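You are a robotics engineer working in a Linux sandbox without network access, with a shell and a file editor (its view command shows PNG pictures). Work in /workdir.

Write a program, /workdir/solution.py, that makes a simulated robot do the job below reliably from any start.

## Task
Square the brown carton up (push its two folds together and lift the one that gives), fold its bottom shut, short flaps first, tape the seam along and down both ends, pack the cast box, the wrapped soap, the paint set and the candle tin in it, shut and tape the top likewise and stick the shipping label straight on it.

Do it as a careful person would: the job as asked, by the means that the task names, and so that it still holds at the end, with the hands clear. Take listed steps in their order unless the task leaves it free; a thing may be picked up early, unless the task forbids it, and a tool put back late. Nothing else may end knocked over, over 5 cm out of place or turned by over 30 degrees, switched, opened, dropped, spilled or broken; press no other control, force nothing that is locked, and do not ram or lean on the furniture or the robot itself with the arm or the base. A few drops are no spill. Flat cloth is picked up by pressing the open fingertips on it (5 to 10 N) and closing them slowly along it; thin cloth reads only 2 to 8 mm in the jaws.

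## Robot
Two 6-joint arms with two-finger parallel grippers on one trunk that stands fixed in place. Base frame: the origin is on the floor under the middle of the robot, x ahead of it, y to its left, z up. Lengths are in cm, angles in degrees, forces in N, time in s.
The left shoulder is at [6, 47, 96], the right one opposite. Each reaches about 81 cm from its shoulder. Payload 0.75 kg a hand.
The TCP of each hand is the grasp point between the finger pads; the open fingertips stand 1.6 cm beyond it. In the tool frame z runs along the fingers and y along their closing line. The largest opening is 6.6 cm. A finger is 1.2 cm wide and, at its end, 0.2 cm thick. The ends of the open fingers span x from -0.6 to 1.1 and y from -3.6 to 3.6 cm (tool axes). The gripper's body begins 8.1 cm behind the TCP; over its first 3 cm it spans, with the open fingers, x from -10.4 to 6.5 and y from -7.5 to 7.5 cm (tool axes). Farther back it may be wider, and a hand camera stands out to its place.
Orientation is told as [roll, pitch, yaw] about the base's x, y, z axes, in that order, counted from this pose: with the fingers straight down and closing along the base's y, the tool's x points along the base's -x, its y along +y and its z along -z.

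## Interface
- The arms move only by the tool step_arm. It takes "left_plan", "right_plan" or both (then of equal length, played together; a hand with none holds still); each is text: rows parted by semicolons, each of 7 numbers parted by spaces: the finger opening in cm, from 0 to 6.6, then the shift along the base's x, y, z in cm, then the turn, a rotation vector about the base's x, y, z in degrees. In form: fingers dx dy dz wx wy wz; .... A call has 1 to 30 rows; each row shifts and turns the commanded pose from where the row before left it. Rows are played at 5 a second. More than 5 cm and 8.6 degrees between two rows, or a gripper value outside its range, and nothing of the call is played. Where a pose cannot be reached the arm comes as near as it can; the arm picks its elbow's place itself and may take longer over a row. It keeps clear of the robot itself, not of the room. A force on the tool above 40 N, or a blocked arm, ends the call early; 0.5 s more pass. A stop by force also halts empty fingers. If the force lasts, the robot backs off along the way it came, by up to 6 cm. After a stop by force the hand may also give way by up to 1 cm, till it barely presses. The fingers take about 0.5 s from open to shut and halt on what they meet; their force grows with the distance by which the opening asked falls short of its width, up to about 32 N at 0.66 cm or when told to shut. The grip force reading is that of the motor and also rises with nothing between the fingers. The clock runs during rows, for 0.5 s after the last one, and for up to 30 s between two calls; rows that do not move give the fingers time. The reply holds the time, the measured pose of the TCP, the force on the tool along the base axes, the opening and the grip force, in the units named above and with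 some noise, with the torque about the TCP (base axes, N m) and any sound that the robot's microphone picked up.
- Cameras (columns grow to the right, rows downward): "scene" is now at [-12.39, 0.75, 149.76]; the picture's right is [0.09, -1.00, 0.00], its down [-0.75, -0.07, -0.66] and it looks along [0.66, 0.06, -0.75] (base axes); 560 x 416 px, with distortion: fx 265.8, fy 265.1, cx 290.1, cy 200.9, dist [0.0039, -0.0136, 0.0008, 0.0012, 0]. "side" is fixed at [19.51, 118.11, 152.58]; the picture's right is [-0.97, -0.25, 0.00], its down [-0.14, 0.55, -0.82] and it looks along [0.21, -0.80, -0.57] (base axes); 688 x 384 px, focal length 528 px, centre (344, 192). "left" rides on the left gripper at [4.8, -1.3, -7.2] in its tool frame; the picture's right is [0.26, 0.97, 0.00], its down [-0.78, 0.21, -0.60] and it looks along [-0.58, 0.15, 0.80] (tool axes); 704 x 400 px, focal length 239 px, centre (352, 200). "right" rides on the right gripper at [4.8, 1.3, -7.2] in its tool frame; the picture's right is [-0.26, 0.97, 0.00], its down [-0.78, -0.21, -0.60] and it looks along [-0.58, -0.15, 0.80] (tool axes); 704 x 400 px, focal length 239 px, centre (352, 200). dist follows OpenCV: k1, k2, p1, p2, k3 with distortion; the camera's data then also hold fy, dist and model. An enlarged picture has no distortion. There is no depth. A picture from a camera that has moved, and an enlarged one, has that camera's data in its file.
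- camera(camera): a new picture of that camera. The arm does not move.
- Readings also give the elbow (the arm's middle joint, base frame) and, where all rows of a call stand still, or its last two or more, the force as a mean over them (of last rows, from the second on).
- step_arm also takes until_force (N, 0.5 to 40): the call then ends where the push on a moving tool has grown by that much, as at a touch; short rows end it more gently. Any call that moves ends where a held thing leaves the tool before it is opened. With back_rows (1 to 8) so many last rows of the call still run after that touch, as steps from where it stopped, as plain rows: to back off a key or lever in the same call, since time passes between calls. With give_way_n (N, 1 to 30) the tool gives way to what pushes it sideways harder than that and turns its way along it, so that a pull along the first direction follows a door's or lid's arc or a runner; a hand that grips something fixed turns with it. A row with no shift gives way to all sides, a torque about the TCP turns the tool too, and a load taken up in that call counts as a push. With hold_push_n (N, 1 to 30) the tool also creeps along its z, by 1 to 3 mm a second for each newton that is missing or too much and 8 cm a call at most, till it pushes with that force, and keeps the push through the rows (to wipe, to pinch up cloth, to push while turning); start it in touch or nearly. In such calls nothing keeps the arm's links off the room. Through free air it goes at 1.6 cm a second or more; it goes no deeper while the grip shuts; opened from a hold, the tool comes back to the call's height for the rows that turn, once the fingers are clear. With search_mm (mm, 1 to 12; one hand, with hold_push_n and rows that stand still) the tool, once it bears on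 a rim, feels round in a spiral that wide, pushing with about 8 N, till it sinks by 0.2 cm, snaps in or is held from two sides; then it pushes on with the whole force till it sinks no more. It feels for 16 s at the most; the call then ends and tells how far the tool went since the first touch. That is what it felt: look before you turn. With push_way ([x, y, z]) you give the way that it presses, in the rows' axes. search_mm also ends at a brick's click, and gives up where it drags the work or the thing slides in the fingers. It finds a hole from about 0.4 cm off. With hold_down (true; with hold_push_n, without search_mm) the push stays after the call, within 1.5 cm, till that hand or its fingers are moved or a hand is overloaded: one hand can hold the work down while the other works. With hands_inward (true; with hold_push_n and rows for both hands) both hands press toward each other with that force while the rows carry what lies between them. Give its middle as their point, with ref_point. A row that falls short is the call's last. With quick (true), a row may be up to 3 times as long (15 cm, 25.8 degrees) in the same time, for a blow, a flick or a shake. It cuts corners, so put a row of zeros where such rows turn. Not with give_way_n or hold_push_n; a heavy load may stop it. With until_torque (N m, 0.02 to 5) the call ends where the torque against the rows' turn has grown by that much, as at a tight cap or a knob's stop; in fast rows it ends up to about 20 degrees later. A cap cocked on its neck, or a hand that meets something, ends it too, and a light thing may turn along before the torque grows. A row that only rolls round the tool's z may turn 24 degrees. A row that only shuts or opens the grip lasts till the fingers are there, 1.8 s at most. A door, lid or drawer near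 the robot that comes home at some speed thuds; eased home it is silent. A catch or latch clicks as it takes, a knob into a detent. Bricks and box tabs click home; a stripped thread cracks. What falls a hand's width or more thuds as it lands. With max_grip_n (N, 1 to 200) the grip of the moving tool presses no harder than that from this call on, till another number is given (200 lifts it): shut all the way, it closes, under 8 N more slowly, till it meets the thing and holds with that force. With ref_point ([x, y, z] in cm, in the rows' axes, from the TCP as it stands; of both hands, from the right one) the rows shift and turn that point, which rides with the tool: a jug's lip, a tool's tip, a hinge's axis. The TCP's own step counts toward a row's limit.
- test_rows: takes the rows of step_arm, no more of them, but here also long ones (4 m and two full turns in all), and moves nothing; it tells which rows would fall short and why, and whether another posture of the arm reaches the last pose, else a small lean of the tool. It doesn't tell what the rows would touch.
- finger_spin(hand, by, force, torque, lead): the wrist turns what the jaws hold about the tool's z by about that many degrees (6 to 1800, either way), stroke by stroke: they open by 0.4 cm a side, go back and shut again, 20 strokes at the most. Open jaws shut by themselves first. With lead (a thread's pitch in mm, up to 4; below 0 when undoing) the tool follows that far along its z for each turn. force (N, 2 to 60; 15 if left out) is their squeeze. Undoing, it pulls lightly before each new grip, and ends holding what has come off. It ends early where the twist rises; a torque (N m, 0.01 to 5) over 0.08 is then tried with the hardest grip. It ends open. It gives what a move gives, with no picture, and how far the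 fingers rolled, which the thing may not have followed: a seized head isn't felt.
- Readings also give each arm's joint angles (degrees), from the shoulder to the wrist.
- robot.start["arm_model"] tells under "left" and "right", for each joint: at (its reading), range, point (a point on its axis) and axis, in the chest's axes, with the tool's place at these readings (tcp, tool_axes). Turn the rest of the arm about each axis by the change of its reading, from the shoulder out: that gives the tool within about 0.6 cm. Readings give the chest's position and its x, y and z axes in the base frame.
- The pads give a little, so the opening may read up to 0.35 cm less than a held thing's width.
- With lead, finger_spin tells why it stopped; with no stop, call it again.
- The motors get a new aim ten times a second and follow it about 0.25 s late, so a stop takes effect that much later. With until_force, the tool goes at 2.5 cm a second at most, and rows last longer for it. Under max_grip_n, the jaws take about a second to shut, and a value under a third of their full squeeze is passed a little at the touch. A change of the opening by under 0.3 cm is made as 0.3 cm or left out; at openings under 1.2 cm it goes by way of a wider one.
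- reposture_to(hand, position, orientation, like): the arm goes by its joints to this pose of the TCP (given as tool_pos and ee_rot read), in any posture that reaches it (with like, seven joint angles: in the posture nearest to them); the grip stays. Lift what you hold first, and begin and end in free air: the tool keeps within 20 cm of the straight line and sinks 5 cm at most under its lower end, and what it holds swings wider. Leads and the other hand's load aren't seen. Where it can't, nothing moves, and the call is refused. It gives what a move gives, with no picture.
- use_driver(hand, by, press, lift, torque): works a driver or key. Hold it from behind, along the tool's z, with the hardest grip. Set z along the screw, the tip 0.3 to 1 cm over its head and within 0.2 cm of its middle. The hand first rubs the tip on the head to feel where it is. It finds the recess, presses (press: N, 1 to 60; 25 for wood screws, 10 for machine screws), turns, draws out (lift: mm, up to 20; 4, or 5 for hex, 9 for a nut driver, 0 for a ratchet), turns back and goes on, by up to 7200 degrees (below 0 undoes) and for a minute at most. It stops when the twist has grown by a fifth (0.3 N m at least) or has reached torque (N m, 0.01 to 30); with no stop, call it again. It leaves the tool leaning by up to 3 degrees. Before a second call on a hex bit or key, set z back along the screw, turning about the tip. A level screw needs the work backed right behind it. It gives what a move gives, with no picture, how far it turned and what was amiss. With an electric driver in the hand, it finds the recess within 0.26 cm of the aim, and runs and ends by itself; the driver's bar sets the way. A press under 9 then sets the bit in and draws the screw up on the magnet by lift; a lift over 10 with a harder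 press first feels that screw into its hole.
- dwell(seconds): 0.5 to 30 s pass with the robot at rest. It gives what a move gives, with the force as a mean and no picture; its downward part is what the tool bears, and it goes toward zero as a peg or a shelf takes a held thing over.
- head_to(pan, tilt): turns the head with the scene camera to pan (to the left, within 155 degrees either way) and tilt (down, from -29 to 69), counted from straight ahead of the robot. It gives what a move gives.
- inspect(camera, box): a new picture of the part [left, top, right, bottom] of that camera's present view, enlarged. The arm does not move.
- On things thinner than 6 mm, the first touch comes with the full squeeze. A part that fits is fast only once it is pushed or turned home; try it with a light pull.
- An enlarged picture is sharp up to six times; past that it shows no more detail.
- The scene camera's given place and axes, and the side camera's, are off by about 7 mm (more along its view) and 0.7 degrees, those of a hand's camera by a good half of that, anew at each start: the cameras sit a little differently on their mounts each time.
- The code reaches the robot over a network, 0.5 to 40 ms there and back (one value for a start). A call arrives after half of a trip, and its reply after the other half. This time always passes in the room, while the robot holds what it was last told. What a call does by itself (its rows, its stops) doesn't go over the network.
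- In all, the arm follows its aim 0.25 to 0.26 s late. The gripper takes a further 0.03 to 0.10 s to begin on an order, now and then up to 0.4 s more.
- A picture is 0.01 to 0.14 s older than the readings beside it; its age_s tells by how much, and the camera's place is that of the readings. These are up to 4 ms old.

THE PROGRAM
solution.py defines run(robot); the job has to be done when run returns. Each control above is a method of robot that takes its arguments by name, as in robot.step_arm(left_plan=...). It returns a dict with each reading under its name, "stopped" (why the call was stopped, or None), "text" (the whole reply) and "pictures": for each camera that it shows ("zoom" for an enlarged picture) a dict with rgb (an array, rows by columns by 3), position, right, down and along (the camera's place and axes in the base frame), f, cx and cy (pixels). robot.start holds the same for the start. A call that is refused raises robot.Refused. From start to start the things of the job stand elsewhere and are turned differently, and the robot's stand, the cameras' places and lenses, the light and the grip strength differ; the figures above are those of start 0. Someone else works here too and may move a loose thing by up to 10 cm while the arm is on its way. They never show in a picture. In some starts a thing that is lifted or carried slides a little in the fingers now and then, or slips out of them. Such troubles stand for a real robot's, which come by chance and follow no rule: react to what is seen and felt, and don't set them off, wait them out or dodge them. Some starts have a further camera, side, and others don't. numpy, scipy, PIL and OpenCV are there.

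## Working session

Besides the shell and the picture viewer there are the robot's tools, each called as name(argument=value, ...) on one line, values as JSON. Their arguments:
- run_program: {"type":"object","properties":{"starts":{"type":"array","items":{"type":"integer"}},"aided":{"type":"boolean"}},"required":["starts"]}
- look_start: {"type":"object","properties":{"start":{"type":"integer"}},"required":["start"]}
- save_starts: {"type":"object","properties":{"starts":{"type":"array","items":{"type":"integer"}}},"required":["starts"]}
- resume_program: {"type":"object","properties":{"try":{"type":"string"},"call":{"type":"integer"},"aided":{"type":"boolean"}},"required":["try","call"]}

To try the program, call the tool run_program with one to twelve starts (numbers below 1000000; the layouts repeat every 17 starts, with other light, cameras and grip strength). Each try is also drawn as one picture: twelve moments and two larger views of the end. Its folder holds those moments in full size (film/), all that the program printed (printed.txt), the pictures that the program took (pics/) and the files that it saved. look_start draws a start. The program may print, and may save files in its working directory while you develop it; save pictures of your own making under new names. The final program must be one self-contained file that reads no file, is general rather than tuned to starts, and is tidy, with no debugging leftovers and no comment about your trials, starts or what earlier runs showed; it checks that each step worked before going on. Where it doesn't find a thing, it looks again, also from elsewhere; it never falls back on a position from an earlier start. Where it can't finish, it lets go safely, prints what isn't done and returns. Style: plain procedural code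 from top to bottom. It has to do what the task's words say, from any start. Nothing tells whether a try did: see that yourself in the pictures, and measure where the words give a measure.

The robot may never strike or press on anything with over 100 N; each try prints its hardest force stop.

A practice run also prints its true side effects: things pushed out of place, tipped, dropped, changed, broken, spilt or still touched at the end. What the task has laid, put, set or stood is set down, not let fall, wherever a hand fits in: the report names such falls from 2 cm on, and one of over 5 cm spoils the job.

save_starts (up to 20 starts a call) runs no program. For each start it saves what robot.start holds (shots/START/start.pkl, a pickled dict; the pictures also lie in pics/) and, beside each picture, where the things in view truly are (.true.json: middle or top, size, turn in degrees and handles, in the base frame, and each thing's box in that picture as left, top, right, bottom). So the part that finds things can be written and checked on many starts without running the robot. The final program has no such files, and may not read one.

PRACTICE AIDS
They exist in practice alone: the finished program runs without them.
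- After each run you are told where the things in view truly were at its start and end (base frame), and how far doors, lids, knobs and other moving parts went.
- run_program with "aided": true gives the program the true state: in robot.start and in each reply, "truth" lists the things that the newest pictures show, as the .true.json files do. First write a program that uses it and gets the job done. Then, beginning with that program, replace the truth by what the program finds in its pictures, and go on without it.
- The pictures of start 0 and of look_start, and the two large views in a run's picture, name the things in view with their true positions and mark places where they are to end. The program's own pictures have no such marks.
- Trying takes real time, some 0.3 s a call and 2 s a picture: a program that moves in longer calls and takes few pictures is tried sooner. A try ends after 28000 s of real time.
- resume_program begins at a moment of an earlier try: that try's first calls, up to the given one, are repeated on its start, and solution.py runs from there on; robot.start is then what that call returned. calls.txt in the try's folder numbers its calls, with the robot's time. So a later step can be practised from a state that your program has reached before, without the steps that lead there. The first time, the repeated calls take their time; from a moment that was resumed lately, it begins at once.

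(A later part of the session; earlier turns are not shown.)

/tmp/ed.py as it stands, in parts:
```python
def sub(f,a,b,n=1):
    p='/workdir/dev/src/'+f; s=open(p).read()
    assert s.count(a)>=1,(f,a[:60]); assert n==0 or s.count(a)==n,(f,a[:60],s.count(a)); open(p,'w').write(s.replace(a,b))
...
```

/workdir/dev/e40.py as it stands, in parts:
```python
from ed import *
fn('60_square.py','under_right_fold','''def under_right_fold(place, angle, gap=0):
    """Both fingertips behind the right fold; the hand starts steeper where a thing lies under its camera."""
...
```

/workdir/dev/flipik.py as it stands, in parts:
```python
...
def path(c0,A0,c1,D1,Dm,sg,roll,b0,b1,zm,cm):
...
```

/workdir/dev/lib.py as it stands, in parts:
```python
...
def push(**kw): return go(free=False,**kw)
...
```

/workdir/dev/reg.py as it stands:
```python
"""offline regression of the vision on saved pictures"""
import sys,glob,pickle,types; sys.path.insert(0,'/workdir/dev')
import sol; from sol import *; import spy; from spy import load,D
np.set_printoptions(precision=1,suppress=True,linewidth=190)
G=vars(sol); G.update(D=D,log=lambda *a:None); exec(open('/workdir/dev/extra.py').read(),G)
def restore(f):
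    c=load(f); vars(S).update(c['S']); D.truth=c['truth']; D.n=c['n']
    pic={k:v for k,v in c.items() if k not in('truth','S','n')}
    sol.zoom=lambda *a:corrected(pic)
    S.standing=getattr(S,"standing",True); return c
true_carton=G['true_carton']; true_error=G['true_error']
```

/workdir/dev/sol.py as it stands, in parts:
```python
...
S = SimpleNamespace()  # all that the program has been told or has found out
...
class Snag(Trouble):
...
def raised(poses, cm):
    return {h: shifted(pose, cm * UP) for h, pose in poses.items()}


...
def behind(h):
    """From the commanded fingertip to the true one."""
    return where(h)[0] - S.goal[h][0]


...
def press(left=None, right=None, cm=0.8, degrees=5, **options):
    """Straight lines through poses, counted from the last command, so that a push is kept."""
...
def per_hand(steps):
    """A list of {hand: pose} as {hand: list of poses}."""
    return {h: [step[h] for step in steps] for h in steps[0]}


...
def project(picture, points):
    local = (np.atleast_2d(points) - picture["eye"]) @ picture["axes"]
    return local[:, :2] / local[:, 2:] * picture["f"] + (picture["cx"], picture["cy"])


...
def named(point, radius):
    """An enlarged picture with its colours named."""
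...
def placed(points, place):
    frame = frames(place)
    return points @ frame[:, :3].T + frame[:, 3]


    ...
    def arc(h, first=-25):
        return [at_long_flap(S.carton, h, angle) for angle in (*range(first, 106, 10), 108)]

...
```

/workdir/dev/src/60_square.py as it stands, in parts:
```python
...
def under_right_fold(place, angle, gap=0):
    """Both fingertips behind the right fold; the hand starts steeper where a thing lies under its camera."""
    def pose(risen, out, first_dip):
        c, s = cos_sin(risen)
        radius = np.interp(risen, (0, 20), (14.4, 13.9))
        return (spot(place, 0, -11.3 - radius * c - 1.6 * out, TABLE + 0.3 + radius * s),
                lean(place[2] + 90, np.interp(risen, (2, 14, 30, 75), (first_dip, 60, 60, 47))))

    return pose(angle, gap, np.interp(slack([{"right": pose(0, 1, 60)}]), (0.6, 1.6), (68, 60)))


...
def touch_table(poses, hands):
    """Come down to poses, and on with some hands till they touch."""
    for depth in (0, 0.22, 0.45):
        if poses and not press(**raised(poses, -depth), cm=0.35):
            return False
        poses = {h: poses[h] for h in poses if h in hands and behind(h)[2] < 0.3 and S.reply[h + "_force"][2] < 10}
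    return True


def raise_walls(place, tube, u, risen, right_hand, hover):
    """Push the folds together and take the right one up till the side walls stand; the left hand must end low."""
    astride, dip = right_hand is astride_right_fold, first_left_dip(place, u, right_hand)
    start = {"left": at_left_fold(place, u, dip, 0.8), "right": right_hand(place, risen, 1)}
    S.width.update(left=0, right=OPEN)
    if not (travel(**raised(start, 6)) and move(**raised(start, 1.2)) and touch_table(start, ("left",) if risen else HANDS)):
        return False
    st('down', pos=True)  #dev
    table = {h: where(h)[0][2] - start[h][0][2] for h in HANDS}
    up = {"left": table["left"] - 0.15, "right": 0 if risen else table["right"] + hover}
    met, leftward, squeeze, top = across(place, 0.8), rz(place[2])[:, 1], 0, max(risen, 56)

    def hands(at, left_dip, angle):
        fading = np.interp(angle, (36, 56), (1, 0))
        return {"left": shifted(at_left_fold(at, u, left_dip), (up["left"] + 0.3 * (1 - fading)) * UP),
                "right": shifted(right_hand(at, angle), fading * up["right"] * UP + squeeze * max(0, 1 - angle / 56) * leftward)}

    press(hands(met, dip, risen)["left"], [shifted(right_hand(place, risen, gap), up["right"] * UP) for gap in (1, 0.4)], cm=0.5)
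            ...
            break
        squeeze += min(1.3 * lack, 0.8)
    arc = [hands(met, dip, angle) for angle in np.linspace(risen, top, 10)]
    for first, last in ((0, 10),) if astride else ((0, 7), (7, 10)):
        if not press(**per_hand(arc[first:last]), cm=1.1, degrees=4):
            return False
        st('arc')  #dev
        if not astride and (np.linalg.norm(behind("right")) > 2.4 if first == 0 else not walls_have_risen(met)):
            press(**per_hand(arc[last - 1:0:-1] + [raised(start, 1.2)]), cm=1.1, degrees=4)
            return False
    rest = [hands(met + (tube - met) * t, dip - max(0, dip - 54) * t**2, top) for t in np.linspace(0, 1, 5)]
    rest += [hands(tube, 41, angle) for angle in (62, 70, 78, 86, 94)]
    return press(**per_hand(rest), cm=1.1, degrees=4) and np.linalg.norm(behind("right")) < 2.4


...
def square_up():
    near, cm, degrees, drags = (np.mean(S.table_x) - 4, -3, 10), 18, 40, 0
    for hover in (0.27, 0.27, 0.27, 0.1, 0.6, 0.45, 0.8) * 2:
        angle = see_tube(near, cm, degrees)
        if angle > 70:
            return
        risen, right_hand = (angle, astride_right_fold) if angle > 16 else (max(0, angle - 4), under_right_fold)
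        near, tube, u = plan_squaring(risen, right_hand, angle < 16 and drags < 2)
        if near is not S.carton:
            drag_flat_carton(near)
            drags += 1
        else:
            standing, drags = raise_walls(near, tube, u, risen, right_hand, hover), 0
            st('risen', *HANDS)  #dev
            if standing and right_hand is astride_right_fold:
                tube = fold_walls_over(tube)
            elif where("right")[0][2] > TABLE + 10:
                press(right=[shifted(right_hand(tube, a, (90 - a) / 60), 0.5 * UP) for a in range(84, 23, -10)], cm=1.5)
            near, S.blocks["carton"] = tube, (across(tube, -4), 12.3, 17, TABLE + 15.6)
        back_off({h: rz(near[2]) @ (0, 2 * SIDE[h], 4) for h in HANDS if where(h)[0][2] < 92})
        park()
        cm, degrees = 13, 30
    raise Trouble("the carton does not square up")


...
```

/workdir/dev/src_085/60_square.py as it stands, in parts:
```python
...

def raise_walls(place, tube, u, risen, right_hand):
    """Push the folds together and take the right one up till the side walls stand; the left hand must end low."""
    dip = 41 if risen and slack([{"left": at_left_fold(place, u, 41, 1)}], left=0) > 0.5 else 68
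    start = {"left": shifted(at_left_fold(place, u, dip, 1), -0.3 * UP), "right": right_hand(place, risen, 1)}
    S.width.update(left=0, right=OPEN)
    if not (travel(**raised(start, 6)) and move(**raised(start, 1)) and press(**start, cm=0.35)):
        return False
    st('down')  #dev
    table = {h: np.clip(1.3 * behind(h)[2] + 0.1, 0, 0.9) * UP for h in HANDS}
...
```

View /workdir/v/a.png

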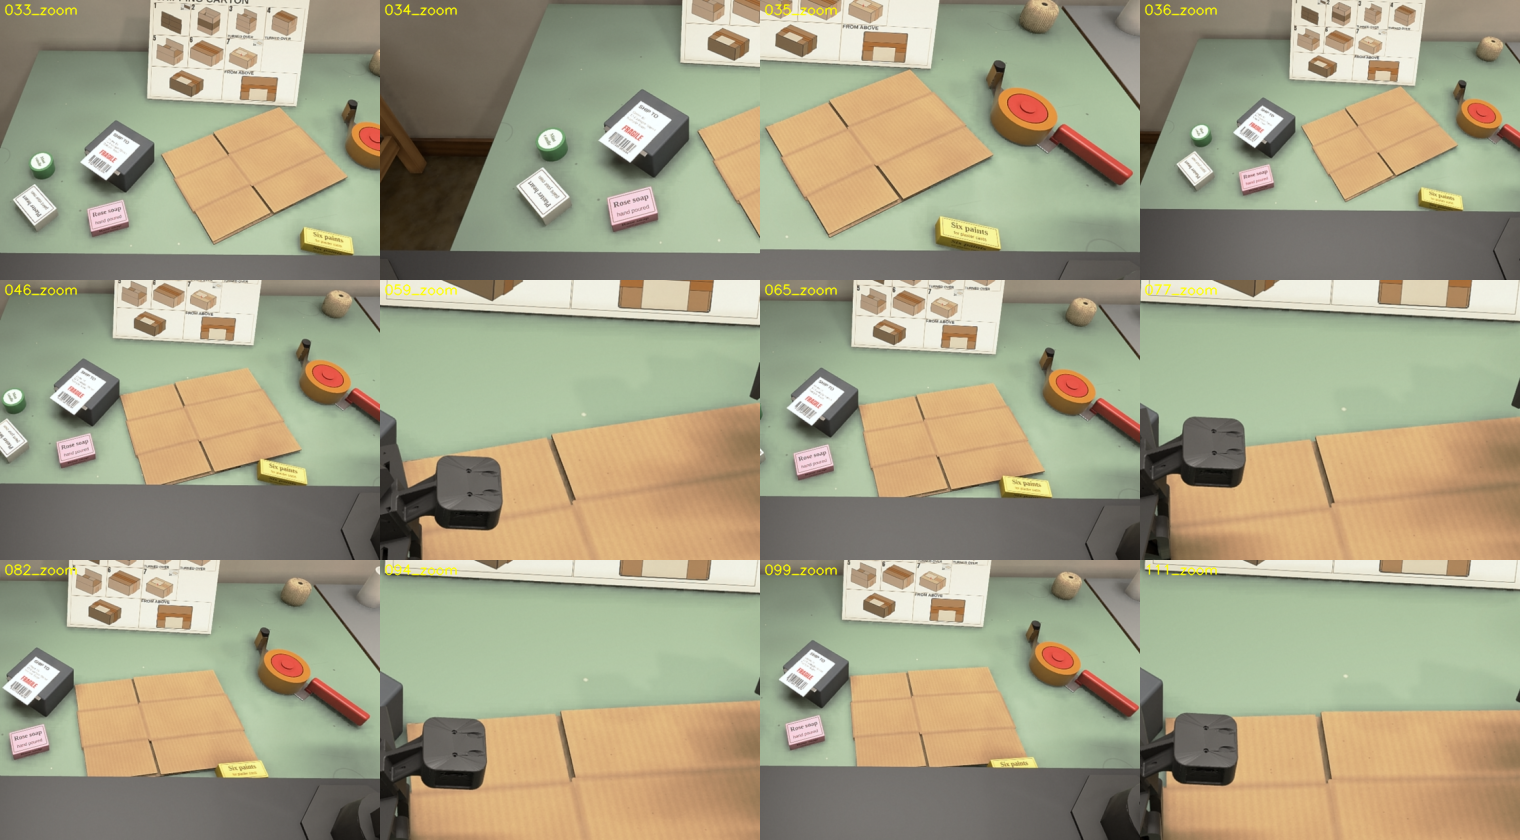

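```bash
cd /workdir/dev; cat > e42.py <<'E'
from ed import *
sub('60_square.py','(0.6, 1.6), (68, 60)))','(0.2, 1), (63.5, 60)))')
sub('60_square.py','''        poses = {h: poses[h] for h in poses if h in hands and behind(h)[2] < 0.3 and S.reply[h + "_force"][2] < 10}
''','''        push = {h: S.reply[h + "_force"][2] for h in poses}
        poses = {h: poses[h] for h in poses if h in hands and push[h] < 10 and behind(h)[2] < (0.3 if push[h] > 4.5 else 0.6)}
''')
sub('60_square.py','def raise_walls(place, tube, u, risen, right_hand, hover):','def raise_walls(place, tube, u, risen, right_hand):')
sub('60_square.py','table["right"] + hover}','table["right"] + S.hover}')
sub('60_square.py','''            press(**per_hand(arc[last - 1:0:-1] + [raised(start, 1.2)]), cm=1.1, degrees=4)
''','''            S.hover = np.clip(S.hover + (0.25 if first == 0 else -0.17), 0, 0.7)  # too low lifts it all, too high slips over
            press(**per_hand(arc[last - 1:0:-1] + [raised(start, 1.2)]), cm=1.1, degrees=4)
''')
sub('60_square.py','''    for hover in (0.27, 0.27, 0.27, 0.1, 0.6, 0.45, 0.8) * 2:
''','''    S.hover = 0.27
    for _ in range(14):
''')
sub('60_square.py','raise_walls(near, tube, u, risen, right_hand, hover), 0','raise_walls(near, tube, u, risen, right_hand), 0')
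E
python3 e42.py; cd ..; ./build -u 2; python3 dev/lint.py; for r in 1037 1071; do ./lgs 099_start$r 3 4 | cut -c1-170 | head -30; done
```

```text
undefined set() unused set()
 70 == 3 standing it on end t=119 wall=226
 70 chose (array([42., 0., 0.]), 96) room -0.5
 73 gripped l e(0.2,0.3,-0.2) F(0,3,2) w0.3 r e(0.3,0.1,0.0) F(-1,-3,1) w0.3 | (45.2,-1.5,74.2) -81 0
 74 aloft l e(0.5,-0.2,-0.3) F(5,-5,1) w0.3 r e(0.5,0.2,-0.8) F(8,7,2) w0.3 | (31.3,0.0,86.8) -89 62
 76 ! tip_up<stand_on_end ['left hand out of reach, approached as far as the arm can: row 14 (row 14: the arm is stretched; short by 0.4 cm and 0.0 degrees)']
 76 stood l e(0.0,0.0,0.0) F(-2,3,3) w0.3 r e(0.0,0.0,0.0) F(-4,-4,3) w0.3 | (36.5,0.0,86.0) -90 84
 82 carton [45.8 -0.06 89.38] [-0.35 0.07 0.38] 0.98 0 0 0 | (38.5,0.0,86.4) -91 90
 83 check paint set err [-0.1 -0.37 0.72]
 84 again paint set [ 38.82 -26.47 94.6 ] err [-0.48 0.03 0.6 ] 0.49
 85 again paint set [ 38.82 -26.47 93.26] err [-0.48 0.03 -0.74] 0.57
 87 saw tape gun [ 60.34 -30.27 49.37] 0.93 
 87 saw paint set [ 38.82 -26.41 -86.54] 0.53 err [-0.48 0.09 -0.54]
 89 saw tape gun [ 60.44 -30.27 49.12] 0.93 
 89 saw paint set [ 38.82 -26.47 -86.39] 0.54 err [-0.48 0.03 -0.39]
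 92 saw tape gun [ 60.84 -30.77 49.52] 0.94 
 92 saw paint set [ 39.2 -26.87 94.11] 0.59 err [-0.1 -0.37 0.11]
 94 == 4 fold t=161 wall=303
 94 chose [ 42. -7.5 160. ] room 0.5
 96 carton [45.8 -0.12 88.81] [-0.35 0.01 -0.19] 0.91 | (38.5,0.0,86.4) -91 90
 99 pinched l e(-0.1,0.2,-0.6) F(-2,3,1) w0.3 r e(-0.2,-0.1,-0.2) F(-1,1,3) w0.3 | (38.4,0.1,86.4) -91 90
100 shifted l e(-0.2,0.3,-0.3) F(1,-1,4) w0.3 r e(-0.1,0.1,-0.2) F(-1,1,8) w0.3 | (39.5,-14.2,86.5) -21 90
104 carton [ 41.84 -7.06 158.75] [-0.4 -0. -0.25] 0.95 0 0 0 | (39.5,-14.2,86.4) -21 90
105 chose [ 41.84 -7.06 158.75] room 0.5
107 carton [ 41.78 -7.18 159.12] [-0.46 -0.12 0.12] 0.81 | (39.5,-14.2,86.4) -21 90
109 130 l e(0.1,0.4,-0.5) F(8,-11,1) r e(-0.5,0.5,0.4) F(-12,-6,2) lbf=134 rbf=128 lw=93 rw=93 | (39.5,-14.1,86.4) -19 90
112 ! crease_short_flaps<fold_shut row 1 (right hand): the held thing left the tool; the comman 
113 creased l e(-0.0,-0.0,0.0) F(-0,2,1) w1.1 r e(0.0,-0.0,-0.0) F(-0,-0,-1) w1.1 lbf=169 rbf=167 | (39.3,-14.1,86.4) -20 90
117 carton [ 41.72 -7.06 159.81] [-0.3 -0.15 -0.19] 0.96 | (39.4,-14.1,86.4) -20 90
120 long l(42.5,-5.8,91.7) e(0.0,-0.2,1.5) F(-2,1,11) r(41.6,-8.5,91.6) e(0.3,0.1,1.4) F(2,2,13) | (39.1,-14.0,86.4) -21 90
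124 held l(34.4,-4.3,91.9) e(-0.5,-0.0,1.9) F(-2,-1,9) w3.2 fbf=89 kbf=87 | (39.1,-13.9,86.4) -21 90
 63 == 3 standing it on end t=116 wall=223
 63 chose (array([42., 0., 0.]), 96) room -0.5
 66 gripped l e(0.1,0.2,-0.4) F(-1,-1,4) w0.3 r e(0.2,0.1,-0.1) F(-2,-3,1) w0.3 | (45.4,-1.8,74.2) -80 0
 67 aloft l e(0.4,-0.1,-0.7) F(6,-6,1) w0.3 r e(0.4,0.3,-0.9) F(6,6,2) w0.3 | (31.6,-0.1,86.4) -89 61
 69 ! tip_up<stand_on_end ['left hand out of reach, approached as far as the arm can: row 15 (row 15: the arm is stretched; short by 0.6 cm and 0.0 degrees)', 'right hand
 69 stood l e(0.0,0.0,0.0) F(1,1,6) w0.3 r e(0.0,0.0,0.0) F(-2,-1,4) w0.3 | (36.6,0.0,86.1) -90 85
 75 carton [45.1 0.06 90.69] [-0.35 0.03 -0.31] 0.99 0 0 0 | (37.8,-0.1,86.4) -89 90
 76 == 4 fold t=152 wall=284
 76 chose [ 42. -7.5 160. ] room 0.5
 78 carton [45. 0.06 90.88] [-0.45 0.03 -0.12] 0.92 | (37.8,-0.1,86.4) -89 90
 81 pinched l e(-0.4,0.2,-0.5) F(-3,1,2) w0.3 r e(-0.0,-0.1,-0.6) F(-1,2,4) w0.3 | (37.6,0.0,86.4) -89 90
 82 shifted l e(-0.2,0.3,-0.3) F(2,-1,2) w0.3 r e(-0.2,-0.1,-0.4) F(-0,3,2) w0.3 | (39.5,-14.4,86.5) -22 90
 86 carton [ 41.7 -7.14 157.69] [-0.57 0.17 -0.31] 0.97 0 0 0 | (39.4,-14.4,86.4) -22 90
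 87 chose [ 41.7 -7.14 157.69] room 0.1
 89 carton [ 41.62 -7.26 158.06] [-0.65 0.05 0.06] 0.84 | (39.4,-14.4,86.4) -22 90
 91 130 l e(-0.1,0.2,-0.6) F(7,-11,2) r e(-0.4,0.1,0.2) F(-10,-7,1) lbf=137 rbf=129 | (38.8,-14.0,86.4) -22 90
 93 ! crease_short_flaps<fold_shut row 1 (left hand): the held thing left the tool; the command 
 94 ! crease_short_flaps<fold_shut row 5 (right hand): the held thing left the tool; the comman 
 95 creased l e(-0.1,-0.0,0.0) F(-0,1,0) w1.0 r e(0.1,-0.0,0.0) F(-0,1,1) w1.0 lbf=169 rbf=169 | (38.9,-14.2,86.4) -24 90
 99 carton [ 41.5 -7.02 155.62] [-0.51 0.19 -0.38] 0.97 | (38.9,-14.2,86.4) -24 90
101 long l(42.6,-5.6,91.6) e(0.3,0.0,1.3) F(5,-3,13) r(41.3,-8.2,91.6) e(0.3,0.4,1.4) F(2,1,15) | (39.1,-14.1,86.4) -22 90
105 held l(34.4,-4.2,92.0) e(-0.4,-0.0,2.0) F(-1,-1,8) w3.2 fbf=87 kbf=86 | (39.1,-14.0,86.4) -22 90
106 carton [ 41.56 -6.94 157.69] [-0.41 -0.03 -0.31] 0.82 fbf=87 kbf=86 | (39.1,-14.0,86.4) -22 90
106 == END t=240 wall=440 fbf=87 kbf=86 | (39.1,-14.0,86.4) -22 90
```

```bash
cd /workdir; cat dev/src/40_see.py | sed -n 1,336p; ./lgs 099_start1037 1 1 | cut -c1-120
```

```text
# ---------------------------------------------------------------- finding things
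COLOURS = {  # logarithms of red to green, blue to green and brightness, each against those of the table top
    "table": [(0, 0, 0), (-0.02, -0.05, -0.4), (-0.03, -0.08, -0.8)],
    "white": [(0.09, 0.15, 0.3), (0.05, 0.13, 0.05), (0.11, 0.04, -0.3)],
    "pink": [(0.13, 0.22, 0.05), (0.27, 0.2, 0.1), (0.43, 0.17, -0.4)],
    "yellow": [(0.12, -0.39, 0.2), (0.06, -0.25, 0.05), (0.23, -0.69, -0.6)],
    "green": [(-0.27, -0.24, -0.5), (-0.2, -0.15, -0.1)],
    "brown": [(0.34, -0.17, 0), (0.16, -0.15, 0), (0.33, -0.24, -0.6), (0.35, -0.25, -1.2)],
    "orange": [(0.43, -0.48, -0.6), (0.38, -0.45, -0.1), (0.65, -0.4, -0.5)],
    "red": [(0.85, 0, -0.9), (1.05, 0, -0.7), (0.7, 0.05, -0.5)],
    "dark": [(0.08, 0.08, -1.0), (0.07, 0.17, -0.7), (0.12, 0.1, -1.6), (0.22, -0.15, -2.0)]}
MISTAKEN = {"pink": "white", "yellow": "brown orange", "orange": "yellow", "brown": "orange"}  # in glare, shade or print


def cuboid(length, width, bottom, top, u=0, v=0):
    return grid((u - length / 2, u + length / 2), (v - width / 2, v + width / 2), (bottom, top))


def drum(radius, bottom, top, u=0, v=0):
    return np.array([(u + radius * np.cos(a), v + radius * np.sin(a), z)
                     for a in np.arange(24) * np.pi / 12 for z in (bottom, top)])


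GOODS = {"wrapped soap": (7.8, 5.2, 2.6), "paint set": (9.2, 3.4, 3.2), "cast box": (8.4, 5.4, 3.0),
         "candle tin": (5.4, 5.4, 3.7)}
SHAPES = {  # a shape is a list of convex parts, each with its colour
    name: [(colour, cuboid(*GOODS[name][:2], z, TABLE + GOODS[name][2])) for z in (TABLE, TABLE + GOODS[name][2])]
    for name, colour in (("wrapped soap", "pink"), ("paint set", "yellow"), ("cast box", "white"))}
SHAPES["candle tin"] = [("white", drum(2.25, 77.7, 77.7)), ("green", drum(2.7, TABLE, 77.7))]
SHAPES["feeder"] = [("white", cuboid(11.4, 7.6, 81.5, 81.5, u=-2.6)), ("dark", cuboid(11.6, 11.8, TABLE, 81.4))]
GUN_PARTS = [("red", drum(3.7, 2.6, 2.6, 3.8, 0.75)), ("orange", drum(5.45, -2.5, 2.4, 3.8, 0.75)),
             ("red", cuboid(13, 2.1, -1.6, 1.6, -8.8, -1.72))]  # hub, roll and handle; x runs toward the roller, z along it
SHAPES["tape gun"] = [(colour, corners + (TABLE + 2.9) * UP) for colour, corners in GUN_PARTS]
OVERTURNED_GUN = [("white", np.array([(15, 4.4, 79.6), (5, -3.7, 79.6), (-4.1, -2.2, 79.6), (-4.9, 2.6, 79.6), (14.3, 5.6, 79.6)]))]
OVERTURNED_GUN += [(colour, corners * (1, -1, 1) + z * UP) for (colour, corners), z in zip(GUN_PARTS, (76.7, 76.8, 76.1))]
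FOOTPRINTS = {name: [(0, 0, *size)] for name, size in GOODS.items()}  # u, v, length, width, height
FOOTPRINTS["feeder"] = [(0, 0, 12, 11.8, 7.5), (-6, 0, 4.6, 7.6, 7.5)]
FOOTPRINTS["tape gun"] = [(3.8, 0.75, 10.4, 10.4, 5.8), (-8.8, -1.72, 13, 2.4, 4.6), (11.5, -3.5, 7.6, 5.6, 5.6)]
CUBE = cuboid(6, 6, -3, 3)
RING = [point for t in np.linspace(-0.7, 0.7, 5) for side in (-1, 1) for point in ((t, side), (side, t))]
DOUBTED, IGNORED = (0.4, 0.5), (0.4, 0.1)  # the value and the weight that hidden points have in a fit


def named(point, radius):
    """An enlarged picture with its colours named."""
    picture = zoom(np.array(point, float), radius)
    image = np.log(cv2.GaussianBlur(picture["rgb"].astype(np.float32), (0, 0), 1) + 8)
    tones = np.dstack([image[..., 0] - image[..., 1], image[..., 2] - image[..., 1], image[..., 1]])
    greenish = tones[(tones[..., 1] < -0.08) & (tones[..., 2] > 4.4)]
    if len(greenish) > 1000:
        greenish = greenish[greenish[:, 0] < np.percentile(greenish[:, 0], 10) + 0.05]
        if np.median(greenish[:, 0]) < 0.03:
            S.table_tone = np.median(greenish, axis=0)
    names, samples = zip(*[(i, tone) for i, kind in enumerate(COLOURS.values()) for tone in kind])
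    weights = np.float32([1, 1, 0.22])
    gaps = [((tones - np.float32(S.table_tone + tone)) * weights) ** 2 @ ONES for tone in samples]
    picture["colours"] = np.array(names, np.uint8)[np.argmin(gaps, axis=0)]
    picture["colours"][picture["rgb"].min(axis=2) > 245] = list(COLOURS).index("white")
    picture["bare"] = cv2.morphologyEx(np.uint8(picture["colours"] == 0) & (tones[..., 2] > S.table_tone[2] - 0.6),
                                       cv2.MORPH_OPEN, np.ones((5, 5)))
    picture["slopes"] = slopes(picture)
    return picture


def view(point, radius, shown=None):
    """A picture in which the robot has no colour, nor has what it holds, but for the load of one hand."""
    picture = named(point, radius)
    hide(picture, grid((-5, 17.9), (-65, 65), (83,)))
    for h in HANDS:
        tip, axes = where(h)
        points = hand_points((tip, axes), opening(h))
        forearm = np.vstack([tip - 21 * axes[:, 2] + CUBE, S.reply[h + "_elbow"] + CUBE])
        loads = [tip + load @ axes.T for load in S.load[h] if h != shown]
        for part in (points[:16][0::2], points[:16][1::2], points[16:], forearm, *loads):
            hide(picture, part)
    return picture


def view_things(point, radius):
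    """A view in which the standing carton hides what lies behind it."""
    picture = view(point, radius)
    for _, corners in carton_shape(S.flaps) if S.standing else ():
        hide(picture, placed(corners, S.carton))
    return picture


def outline(picture, points):
    return cv2.convexHull(np.float32(project(picture, points)))[:, 0]


def hide(picture, points):
    cv2.fillConvexPoly(picture["colours"], np.int32(outline(picture, points)), 255)


def frames(places):
    """Places (x, y, heading) as matrices of three axes and an origin; such matrices stay as they are."""
    places = np.asarray(places, float)
    if places.shape[-1] == 4:
        return places
    x, y, heading = np.moveaxis(places, -1, 0)
    c, s = cos_sin(heading)
    return np.moveaxis(np.array([[c, -s, 0 * c, x], [s, c, 0 * c, y], [0 * c, 0 * c, 0 * c + 1, 0 * c]]), (0, 1), (-2, -1))


def placed(points, place):
    frame = frames(place)
    return points @ frame[:, :3].T + frame[:, 3]


def pixels_at(picture, points, places):
    """Where points of a shape appear for each of many places: two tables, of columns and of rows."""
    seen = np.float32(picture["axes"].T @ (frames(places) - np.outer(picture["eye"], (0, 0, 0, 1))))
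    x, y, z = (seen[:, i] @ np.float32([*points.T, np.ones(len(points))]) for i in range(3))
    return [side / z * np.float32(picture["f"]) + np.float32(picture[c]) for side, c in ((x, "cx"), (y, "cy"))]


def inner_points(picture, shape, place):
    """For each part, points in it that no earlier part of another colour covers."""
    parts = []
    for i, (colour, corners) in enumerate(shape):
        points = np.random.default_rng(0).dirichlet(np.full(len(corners), 1.2 / len(corners)), 80) @ corners
        points += 0.06 * (corners.mean(axis=0) - points)
        for other, cover in shape[:i]:
            if other != colour:
                points = points[depth_in(picture, placed(cover, place), placed(points, place)) < 0]
        parts.append((colour, points))
    return parts


def rim_points(picture, shape, place):
    """Points just inside and just outside the outline of a shape of one colour."""
    points, ways = edge_points(picture, shape, place, inner=False)
    points, ways = placed(points[::3], place), ways[::3]
    pixels, scale = project(picture, points), picture["f"] / np.linalg.norm(points[0] - picture["eye"])
    parts = []
    for colour, side in ((shape[0][0], -1), ("not " + shape[0][0], 1)):
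        rim = np.vstack([on_level(picture, pixels + ways * scale * side * cm, points[:, 2:]) for cm in (0.5, 1.6)])
        depth = np.max([depth_in(picture, placed(corners, place), rim) for _, corners in shape], axis=0)
        parts.append((colour, (rim[-side * depth > 0.4 * scale] - spot(place, 0, 0, 0)) @ rz(place[2])))
    return parts


def depth_in(picture, corners, points):
    """How many pixels deep points appear inside the outline of a part."""
    hull = outline(picture, corners)
    return np.array([cv2.pointPolygonTest(hull, tuple(pixel), True) for pixel in project(picture, points)])


def mean_shown(values, shown, hidden):
    weights = np.where(shown, np.float32(1), np.float32(hidden[1]))
    return (np.where(shown, values, np.float32(hidden[0])) * weights).sum(axis=1) / weights.sum(axis=1)


def colour_fit(picture, parts, places, hidden=DOUBTED):
    """For each place, the share of a shape's points with the right colour."""
    shares = []
    for colour, points in parts:
        if len(points):
            seen = cv2.remap(picture["colours"], *pixels_at(picture, points, places), cv2.INTER_NEAREST, borderValue=255)
            worth = np.zeros(256, np.float32)
            worth[:len(COLOURS)] = [name not in colour if colour.startswith("not") else (name == colour) + 0.5 * (name in MISTAKEN.get(colour, ""))
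                                    for name in COLOURS]
            shares.append(mean_shown(worth[seen], seen != 255, hidden))
    return np.mean(shares, axis=0)


def edge_points(picture, shape, place, inner=True):
    """Points along the outlines of a shape's parts, with the way across the outline in the picture."""
    points, ways = [], []
    for i, (_, corners) in enumerate(shape):
        pixels = project(picture, placed(corners, place))
        hull = cv2.convexHull(np.float32(pixels), returnPoints=False)[:, 0]
        for a, b in zip(hull, np.roll(hull, -1)):
            along = pixels[b] - pixels[a]
            count = int(np.linalg.norm(along) / 5) + 1
            line = np.linspace(corners[a], corners[b], 2 * count + 1)[1::2]
            for _, other in [] if inner else shape[:i] + shape[i + 1:]:
                line = line[depth_in(picture, placed(other, place), placed(line, place)) < 1] if len(line) else line
            points += list(line)
            ways += [np.array([along[1], -along[0]]) / (np.linalg.norm(along) + 1e-6)] * len(line)
    return np.array(points), np.float32(ways)


def edge_fit(picture, points, ways, places):
    """For each place, how sharply the picture changes across these outline points."""
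    pixels = pixels_at(picture, points, places)
    right, down = (cv2.remap(slope, *pixels, cv2.INTER_LINEAR) for slope in picture["slopes"])
    slope = right * ways[:, :1] + down * ways[:, 1:]
    tint = slope - (slope @ ONES)[..., None] / 3
    shown = cv2.remap(picture["colours"], *pixels, cv2.INTER_NEAREST, borderValue=255) != 255
    return mean_shown(np.tanh(4 * np.sqrt(slope**2 @ ONES) + 12 * np.sqrt(tint**2 @ ONES)), shown, (0.2, 0.1))


def around(place, cm, step, degrees, turn_step):
    shifts, turns = np.arange(-cm, cm + 0.001, step), np.arange(-degrees, degrees + 0.001, max(turn_step, 0.01))
    return np.stack(np.meshgrid(shifts, shifts, turns), axis=-1).reshape(-1, 3) + place


def best_of(places, fit):
    return places[np.argmax(np.concatenate([fit(part) for part in np.array_split(places, len(places) // 4000 + 1)]))]


def colour_points(picture, shape, place):
    return (rim_points if shape[0][0] == "brown" else inner_points)(picture, shape, place)


def fit_at(picture, shape, place, hidden=DOUBTED):
    return colour_fit(picture, colour_points(picture, shape, place), place[None], hidden)[0]


def locate(picture, shape, near, cm, degrees):
    """The place, within so many cm and degrees of one, at which a shape fits the picture, and how well (0 to 1)."""
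    place, inner = np.array(near, float), shape[0][0] != "brown"
    size = np.ptp(np.vstack([corners for _, corners in shape])[:, :2], axis=0).max()
    stride, parts = 12 if inner else 5, colour_points(picture, shape, place)
    plain = inner and len({colour for colour, _ in shape}) == 1
    if plain and len(shape) > 1:
        (length, width, _), middle = np.ptp(shape[0][1], axis=0), shape[0][1][:, 2].mean()
        parts.append(("not " + shape[0][0], np.array([(u * (length / 2 + 2), v * (width / 2 + 2), middle) for u, v in RING])))
    place = best_of(around(place, cm, max(1, min(cm / 14, size / 6)), degrees, min(stride, degrees / 2)),
                    lambda places: colour_fit(picture, parts, places))
    parts = colour_points(picture, shape, place)
    if plain:
        parts += rim_points(picture, shape, place)[1:]
    place = best_of(around(place, 1.5, 0.5, min(stride, degrees), stride / 4), lambda places: colour_fit(picture, parts, places, IGNORED))
    twist = min(70 / size, degrees / 2)
    for step, count in ((0.2, 5), (0.06, 3)):
        points, ways = edge_points(picture, shape, place, inner)
        place = best_of(around(place, step * count, step, step * count * twist, step * twist),
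                        lambda places: edge_fit(picture, points, ways, places) + 0.5 * colour_fit(picture, parts, places, IGNORED))
    return place, fit_at(picture, shape, place)


def look_over_table():
    """Find the near edge of the table and the foot of the leaflet's board."""
    picture = view((50, -8, TABLE), 36)
    xs = np.arange(20, 90, 0.5)
    ys = np.arange(-50, 30, 0.5)
    pixels = pixels_at(picture, grid((0,), ys, (TABLE,)), grid(xs, (0,), (0,)))
    bare = cv2.remap(picture["bare"], *pixels, cv2.INTER_NEAREST).mean(axis=1)
    board = np.isin(cv2.remap(picture["colours"], *pixels, cv2.INTER_NEAREST), (1, 2))
    edge = xs[np.argmax(bare > 0.08)]
    row = np.argmax((board.mean(axis=1) > 0.3) & (xs > edge + 30) | (xs == xs[-1]))
    foot, middle = xs[row] - 1, np.median(ys[board[row:row + 4].any(axis=0)]) if board[row].any() else 0
    for i, top in enumerate((80, 86, 92, 101)):
        S.blocks["leaflet", i] = ((foot + 20 + 3.8 * i, middle, 0), 20, 25, top)
    S.table_x = (edge if edge > 24 else 18, foot)
    log('table', S.table_x, middle, D.truth.get('leaflet', {}).get('centre'))  #dev


def note(name, place):
    S.places[name] = place
    S.taken.discard(name)
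    for i, (u, v, length, width, height) in enumerate(FOOTPRINTS[name]):
        S.blocks[name, i] = ((*spot(place, u, v, 0)[:2], place[2]), length / 2, width / 2, TABLE + height)


def forget(name):
    del S.places[name]
    S.taken.add(name)
    S.blocks = {key: block for key, block in S.blocks.items() if key[0] != name}


LYING = {"feeder": (1, 0, 60), "tape gun": (-1, 30, 60), "paint set": (-1, 0, 90), "candle tin": (1, 0, 0),
         "wrapped soap": (1, 0, 90), "cast box": (1, 0, 90)}  # side of the table, usual heading and its range


def survey(side, last=()):
    """Find all that lies on one side of the table, each thing outside the earlier ones; tells what is missing."""
    middle, missing = np.mean(S.table_x), []
    picture = view_things((middle + 1, 30 * side - 6, TABLE + 2), 27)
    table = cv2.convexHull(cv2.findNonZero(picture["bare"]))
    for name, (on_side, heading, degrees) in sorted(LYING.items(), key=lambda item: item[0] in last):
        if on_side == side and name not in S.taken:
            if name == "cast box":
                picture["colours"][cv2.fillConvexPoly(0 * picture["bare"], table, 1) == 0] = 255
                hide(picture, grid((S.table_x[1], 95), (-60, 60), (TABLE,)))
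            place, fit = locate(picture, SHAPES[name], (middle, 30 * side - 6, heading), 30, degrees)
            log('  saw', name, place, round(float(fit), 2), true_error(name, place))  #dev
            if fit < 0.55:
                missing.append(name)
                continue
            note(name, place)
            for _, corners in SHAPES[name]:
                hide(picture, placed(corners, place))
    return missing


def survey_again(side):
    """Survey a side; where something is missing, again with the hands parked and then with the head turned that way."""
    missing = survey(side)
    if missing:
        park()
        missing = survey(side, missing)
    if missing:
        aim_head(25 * side, 48)
        missing = survey(side, missing)
        aim_head(*HEAD)
    if set(missing) - set(S.places):
        raise Trouble("I do not find the " + ", ".join(missing))


def look_again(name):
    """Find a thing anew, first near its last place."""
    before = S.places[name]
    for cm, degrees in ((2, 8), (12, 40)):
        picture = view_things(spot(before, 0, 0, TABLE + 2), cm + (7 if name in GOODS else 15))
        place, fit = locate(picture, SHAPES[name], before, cm, min(degrees, LYING[name][2]))
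        log('  again', name, place, true_error(name, place), '%.2f' % fit)  #dev
        if fit > 0.6:
            if fit > 0.8 or fit_at(picture, SHAPES[name], before) < fit - 0.06:  # else too little of it shows
                note(name, place)
            return
    park()
    survey_again(LYING[name][0])


def check_things():
    """Look again for each thing that does not show at its place."""
    picture = view_things((np.mean(S.table_x) - 4, -6, TABLE), 34)
    for name, place in list(S.places.items()):
        if fit_at(picture, SHAPES[name], place, hidden=(1, 1)) < 0.55:
            log('  check', name, true_error(name, place))  #dev
            look_again(name)


def come_to(name, poses_at):
    """Bring a hand to a pose at a thing and look again from there, as it may have been moved meanwhile."""
    for _ in range(3):
        before = S.places[name]
        travel(**poses_at(before))
        look_again(name)
        if not moved(S.places[name], before):
            return


 27 == 1 finding the things and making room t=36 wall=78
 28 table (np.float64(33.0), np.float64(78.5)) 10.5 None
 29 saw feeder [ 64.94 42.99 -11.68] 0.94 
 29 saw candle tin [38.11 43.56 0. ] 0.96 err [-0.39 -0.14 -0. ]
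 29 saw wrapped soap [47.19 32.46 89.46] 0.98 err [-0.41 -0.14 -0.54]
 29 saw cast box [39.09 32.58 71.33] 1.0 err [-0.51 -0.22 -0.67]
 30 saw tape gun [ 60.34 -30.23 49.29] 0.93 
 30 saw paint set [ 38.7 -26.39 -88.67] 0.51 err [-0.6 0.11 -2.67]
 32 saw tape gun [ 60.34 -30.23 49.29] 0.93 
 32 saw paint set [ 38.7 -26.39 -87.2 ] 0.52 err [-0.6 0.11 -1.2 ]
 35 saw tape gun [ 61. -30.71 49.35] 0.93 
 35 saw paint set [ 39.2 -26.87 94.72] 0.59 err [-0.1 -0.37 0.72]
 37 == 2 squaring the carton up t=41 wall=97
```

```bash
cd /workdir; ls runs/099_start1037 runs/099_start1037/pics | head -60 | tr '\n' ' '; sed -n 1,60p dev/spy.py; grep -h "saw paint\|saw wrapped\|saw cast\|saw candle" runs/09*/log.txt | grep -o "saw [a-z]* .*\] [0-9.]* err" | awk '{print $2, $(NF-1)}' | sort | awk '{a[$1]=a[$1]" "$2} END{for(k in a) print k, substr(a[k],1,160)}'
```

```text
runs/099_start1037: calls.txt ck film film.png hist.pkl log.txt my pics printed.txt solution.py  runs/099_start1037/pics: 000_left.json 000_left.png 000_right.json 000_right.png 000_scene.json 000_scene.png 000_side.json 000_side.png 002_scene.json 002_scene.png 004_zoom.json 004_zoom.png 005_zoom.json 005_zoom.png 008_zoom.json 008_zoom.png 009_zoom.json 009_zoom.png 011_zoom.json 011_zoom.png 012_zoom.json 012_zoom.png 015_zoom.json 015_zoom.png 016_zoom.json 016_zoom.png 018_zoom.json 018_zoom.png 019_zoom.json 019_zoom.png 022_zoom.json 022_zoom.png 023_zoom.json 023_zoom.png 025_zoom.json 025_zoom.png 026_zoom.json 026_zoom.png 029_zoom.json 029_zoom.png 030_zoom.json 030_zoom.png 033_zoom.json 033_zoom.png 034_zoom.json 034_zoom.png 035_zoom.json """dev harness: logs, keeps pictures and truth, checkpoints between steps"""
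import os,pickle,sys,time,traceback,shutil,numpy as np,cv2
np.set_printoptions(precision=2,suppress=True,linewidth=170)
D=type('D',(),{})(); D.n=0; D.truth={}; D.tag=''; D.hist=[]; D.fine=0
def log(*a):
    with open('log.txt','a') as f: print('%3d'%D.n,*a,file=f)
QUIET=('left_','right_','clock','chest','head','left joints','right joints','stops so far','stopped in')
class Spy:
    def __init__(s,robot,M): s.r=robot; s.M=M; s.start=robot.start; s.Refused=robot.Refused; s.note(robot.start)
    def note(s,r):
        if 'clock' in r: D.clock=r['clock']
        for t in r.get('truth',[]): D.truth[t['name']]=dict(t,t=D.clock,n=D.n)
    def __getattr__(s,name):
        def f(**kw):
            r=getattr(s.r,name)(**kw); S=s.M['S']
            if name!='test_rows': D.n+=1
            s.note(r); who='<'.join(x.name for x in traceback.extract_stack()[::-1] if x.name not in('f','ask','play','press','move','zoom','<lambda>','<listcomp>','<dictcomp>'))
            who='<'.join(who.split('<')[:2])
            D.hist.append(dict(n=D.n,name=name,who=who,kw=kw,r={k:v for k,v in r.items() if k not in('pictures','truth')},goal=dict(getattr(S,'goal',{})),fl=flaps()))
            if name=='step_arm':
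                extra=[l[:150] for l in r['text'].split('\n') if not l.startswith(QUIET)]
                if r['stopped'] or extra: log('  !',who,(r['stopped'] or '').replace('stopped in ','').replace('the force on the tool','F')[:60],extra or '')
            for k,c in r.get('pictures',{}).items():
                if name=='step_arm': continue
                os.makedirs('my',exist_ok=True); b='my/%03d_%s_%s'%(D.n,k[0],who.replace('<','-'))
                cv2.imwrite(b+'.png',c['rgb'][:,:,::-1])
                pickle.dump(dict({a:v for a,v in c.items() if a!='rgb'},truth=dict(D.truth),S={a:v for a,v in vars(S).items() if a!='robot'},n=D.n),open(b+'.pkl','wb'))
            return r
        return f
def f1(v,d=1): return '('+','.join('%.*f'%(d,x) for x in v)+')'
def flaps():
    s=[''.join(w[0] if w!='back' else 'k' for w in n.split()[2:])+'=%.0f'%t['now'] for n,t in D.truth.items() if n.startswith('brown carton ') and 'now' in t and t['n']==D.n and abs(t['now'])>3 and 'back wall' not in n]
    b=D.truth.get('brown carton')
    return ' '.join(sorted(s,key=lambda x:(x[1],x[0])))+(' | %s %.0f %.0f'%(f1(b['centre']),b['yaw'],b['tilt']) if b and b['n']==D.n else '')
def st(tag,*hs,pos=False):
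    M=D.M; S=M['S']
    log(tag,*['%s%s e%s F%s%s'%(h[0],f1(M['where'](h)[0]) if pos else '',f1(M['behind'](h)),f1(S.reply[h+'_force'],0),' w%.1f'%S.reply[h+'_width'] if S.reply[h+'_width']<6.3 else '') for h in hs or M['HANDS']],flaps())
def drive(robot,M,resume=None,until=None):
    S=M['S']; D.M=M; steps=M['STEPS']; names=[s[0] if isinstance(s[0],str) else s[0].__name__ for s in steps]; k=0; D.clock=0; os.makedirs('ck',exist_ok=True); t0=time.time()
    if resume:
        for f in os.listdir(f'/workdir/runs/{resume[0]}/ck'): 
            if int(f[:2])<=resume[1]: shutil.copy(f'/workdir/runs/{resume[0]}/ck/{f}','ck')
        k=resume[1]; ck=pickle.load(open('ck/%02d.pkl'%k,'rb')); vars(S).update(ck['S']); D.n=ck['n']; D.truth=ck['truth']; S.robot=Spy(robot,M)
    else: M['begin'](Spy(robot,M))
    try:
        for i in range(k,len(steps) if until is None else until+1):
            pickle.dump(dict(S={a:v for a,v in vars(S).items() if a!='robot'},n=D.n,truth=D.truth),open('ck/%02d.pkl'%i,'wb'))
            log('== %d %s  t=%.0f wall=%.0f'%(i,names[i],D.clock,time.time()-t0)); steps[i][1]()
        pickle.dump(dict(S={a:v for a,v in vars(S).items() if a!='robot'},n=D.n,truth=D.truth),open('ck/%02d.pkl'%(i+1),'wb')); log('== END t=%.0f wall=%.0f'%(D.clock,time.time()-t0),flaps())
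    except Exception as e:
        log('FAILED',repr(e),flaps(),'' if type(e).__name__=='Trouble' else ''.join(traceback.format_exc().splitlines(True)[-8:]))
    finally: pickle.dump(D.hist,open('hist.pkl','wb'))
def load(b):
    b=b[:-4] if b[-4]=='.' else b; c=pickle.load(open(b+'.pkl','rb')); c['rgb']=cv2.imread(b+'.png')[:,:,::-1].copy(); return c
wrapped  0.7 0.92 0.96 0.97 0.97 0.98 0.98 0.98 0.98 0.99 0.99 0.99 0.99 0.99 0.99 0.99 0.99 0.99 1.0 1.0 1.0 1.0 1.0 1.0 1.0 1.0 1.0 1.0 1.0 1.0 1.0 1.0 1.0 1.0 1.0 1.
candle  0.83 0.83 0.84 0.85 0.85 0.86 0.86 0.87 0.87 0.87 0.88 0.88 0.88 0.89 0.89 0.89 0.9 0.9 0.9 0.9 0.9 0.91 0.91 0.91 0.91 0.92 0.92 0.92 0.92 0.92 0.92 0.93 0.93
paint  0.51 0.52 0.53 0.54 0.59 0.59 0.62 0.73 0.74 0.76 0.78 0.78 0.79 0.79 0.79 0.83 0.87 0.88 0.91 0.91 0.92 0.93 0.94 0.95 0.95 0.96 0.96 0.96 0.96 0.96 0.96 0.97
cast  0.9 0.94 0.98 0.98 0.98 0.99 0.99 0.99 0.99 0.99 0.99 0.99 0.99 0.99 0.99 1.0 1.0 1.0 1.0 1.0 1.0 1.0 1.0 1.0 1.0 1.0 1.0 1.0 1.0 1.0 1.0 1.0 1.0 1.0 1.0 1.0 1
```

```bash
cd /workdir; ls runs/099_start1037/my | grep survey | head -5; grep -H "saw paint" runs/09*/log.txt | awk '{for(i=1;i<=NF;i++) if($i=="err" && $(i-1)<0.8) print $1,$2,$(i-1)}' | tr '\n' ';'; cat > /tmp/q4.py <<'E'
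import sys; sys.path.insert(0,'/workdir/dev')
from reg import *
f=sys.argv[1]; c=restore(f); p=named((0,0,0),1)
t=D.truth['paint set']; px=project(p,np.array([t['centre']]))[0].astype(int); print(px,S.table_tone)
pal=np.zeros((256,3),np.uint8); pal[:9]=[(90,140,90),(255,255,255),(255,120,200),(255,255,0),(0,255,0),(140,90,40),(255,140,0),(255,0,0),(0,0,0)]
w=70; sl=(slice(max(0,px[1]-w),px[1]+w),slice(px[0]-w,px[0]+w))
out=np.hstack([p['rgb'][sl],pal[p['colours'][sl]]]); cv2.imwrite(sys.argv[2],cv2.resize(out,None,fx=4,fy=4,interpolation=cv2.INTER_NEAREST)[:,:,::-1])
image=np.log(cv2.GaussianBlur(p["rgb"].astype(np.float32),(0,0),1)+8); tones=np.dstack([image[...,0]-image[...,1],image[...,2]-image[...,1],image[...,1]])-S.table_tone
np.set_printoptions(precision=2)
place=np.r_[t['centre'][:2],t['yaw']]
for z,v in ((77.2,0),(77.2,1),(77.2,-1),(75.6,1.7),(75.6,-1.7)):
    q=project(p,placed(np.array([(u,v,z) for u in (-3.8,0,3.8)]),place)).astype(int); print(z,v,[(p['rgb'][y,x].tolist(),tones[y,x].round(2).tolist()) for x,y in q])
E
python3 /tmp/q4.py $(ls runs/099_start1037/my/030*.png) v/a.png
```

```text
034_s_aim_head-survey_again.pkl
034_s_aim_head-survey_again.png
037_s_aim_head-survey_again.pkl
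037_s_aim_head-survey_again.png
091_s_aim_head-survey_again.pkl
runs/091_start282/log.txt: 30 0.74;runs/094_start10/log.txt: 30 0.79;runs/094_start27/log.txt: 30 0.76;runs/094_start350/log.txt: 30 0.78;runs/094_start44/log.txt: 30 0.73;runs/095_start350/log.txt: 30 0.79;runs/096_start350/log.txt: 30 0.78;runs/098_start1003/log.txt: 30 0.79;runs/099_start1037/log.txt: 30 0.51;runs/099_start1037/log.txt: 32 0.52;runs/099_start1037/log.txt: 35 0.59;runs/099_start1037/log.txt: 87 0.53;runs/099_start1037/log.txt: 89 0.54;runs/099_start1037/log.txt: 92 0.59;runs/099_start1054/log.txt: 30 0.62;[236 322] [-0.2 -0.1  5.4]
77.2 0 [([230, 250, 208], [0.07999999821186066, -0.05999999865889549, 0.1899999976158142]), ([191, 193, 156], [0.14000000059604645, -0.07999999821186066, -0.07999999821186066]), ([231, 250, 202], [0.07999999821186066, -0.07999999821186066, 0.1899999976158142])]
77.2 1 [([220, 225, 188], [0.11999999731779099, -0.05000000074505806, 0.03999999910593033]), ([203, 211, 166], [0.10000000149011612, -0.07999999821186066, 0.07999999821186066]), ([226, 246, 190], [0.07000000029802322, -0.10999999940395355, 0.14000000059604645])]
77.2 -1 [([230, 251, 206], [0.07000000029802322, -0.05999999865889549, 0.20000000298023224]), ([236, 249, 201], [0.10000000149011612, -0.10000000149011612, 0.14000000059604645]), ([233, 250, 202], [0.09000000357627869, -0.07999999821186066, 0.1899999976158142])]
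75.6 1.7 [([237, 250, 199], [0.10999999940395355, -0.10999999940395355, 0.15000000596046448]), ([232, 250, 205], [0.07999999821186066, -0.07000000029802322, 0.1899999976158142]), ([236, 248, 206], [0.10000000149011612, -0.07000000029802322, 0.15000000596046448])]
75.6 -1.7 [([122, 114, 36], [0.2199999988079071, -0.8700000047683716, -0.550000011920929]), ([114, 105, 40], [0.23000000417232513, -0.7900000214576721, -0.6700000166893005]), ([124, 115, 39], [0.23000000417232513, -0.8399999737739563, -0.5600000023841858])]
```

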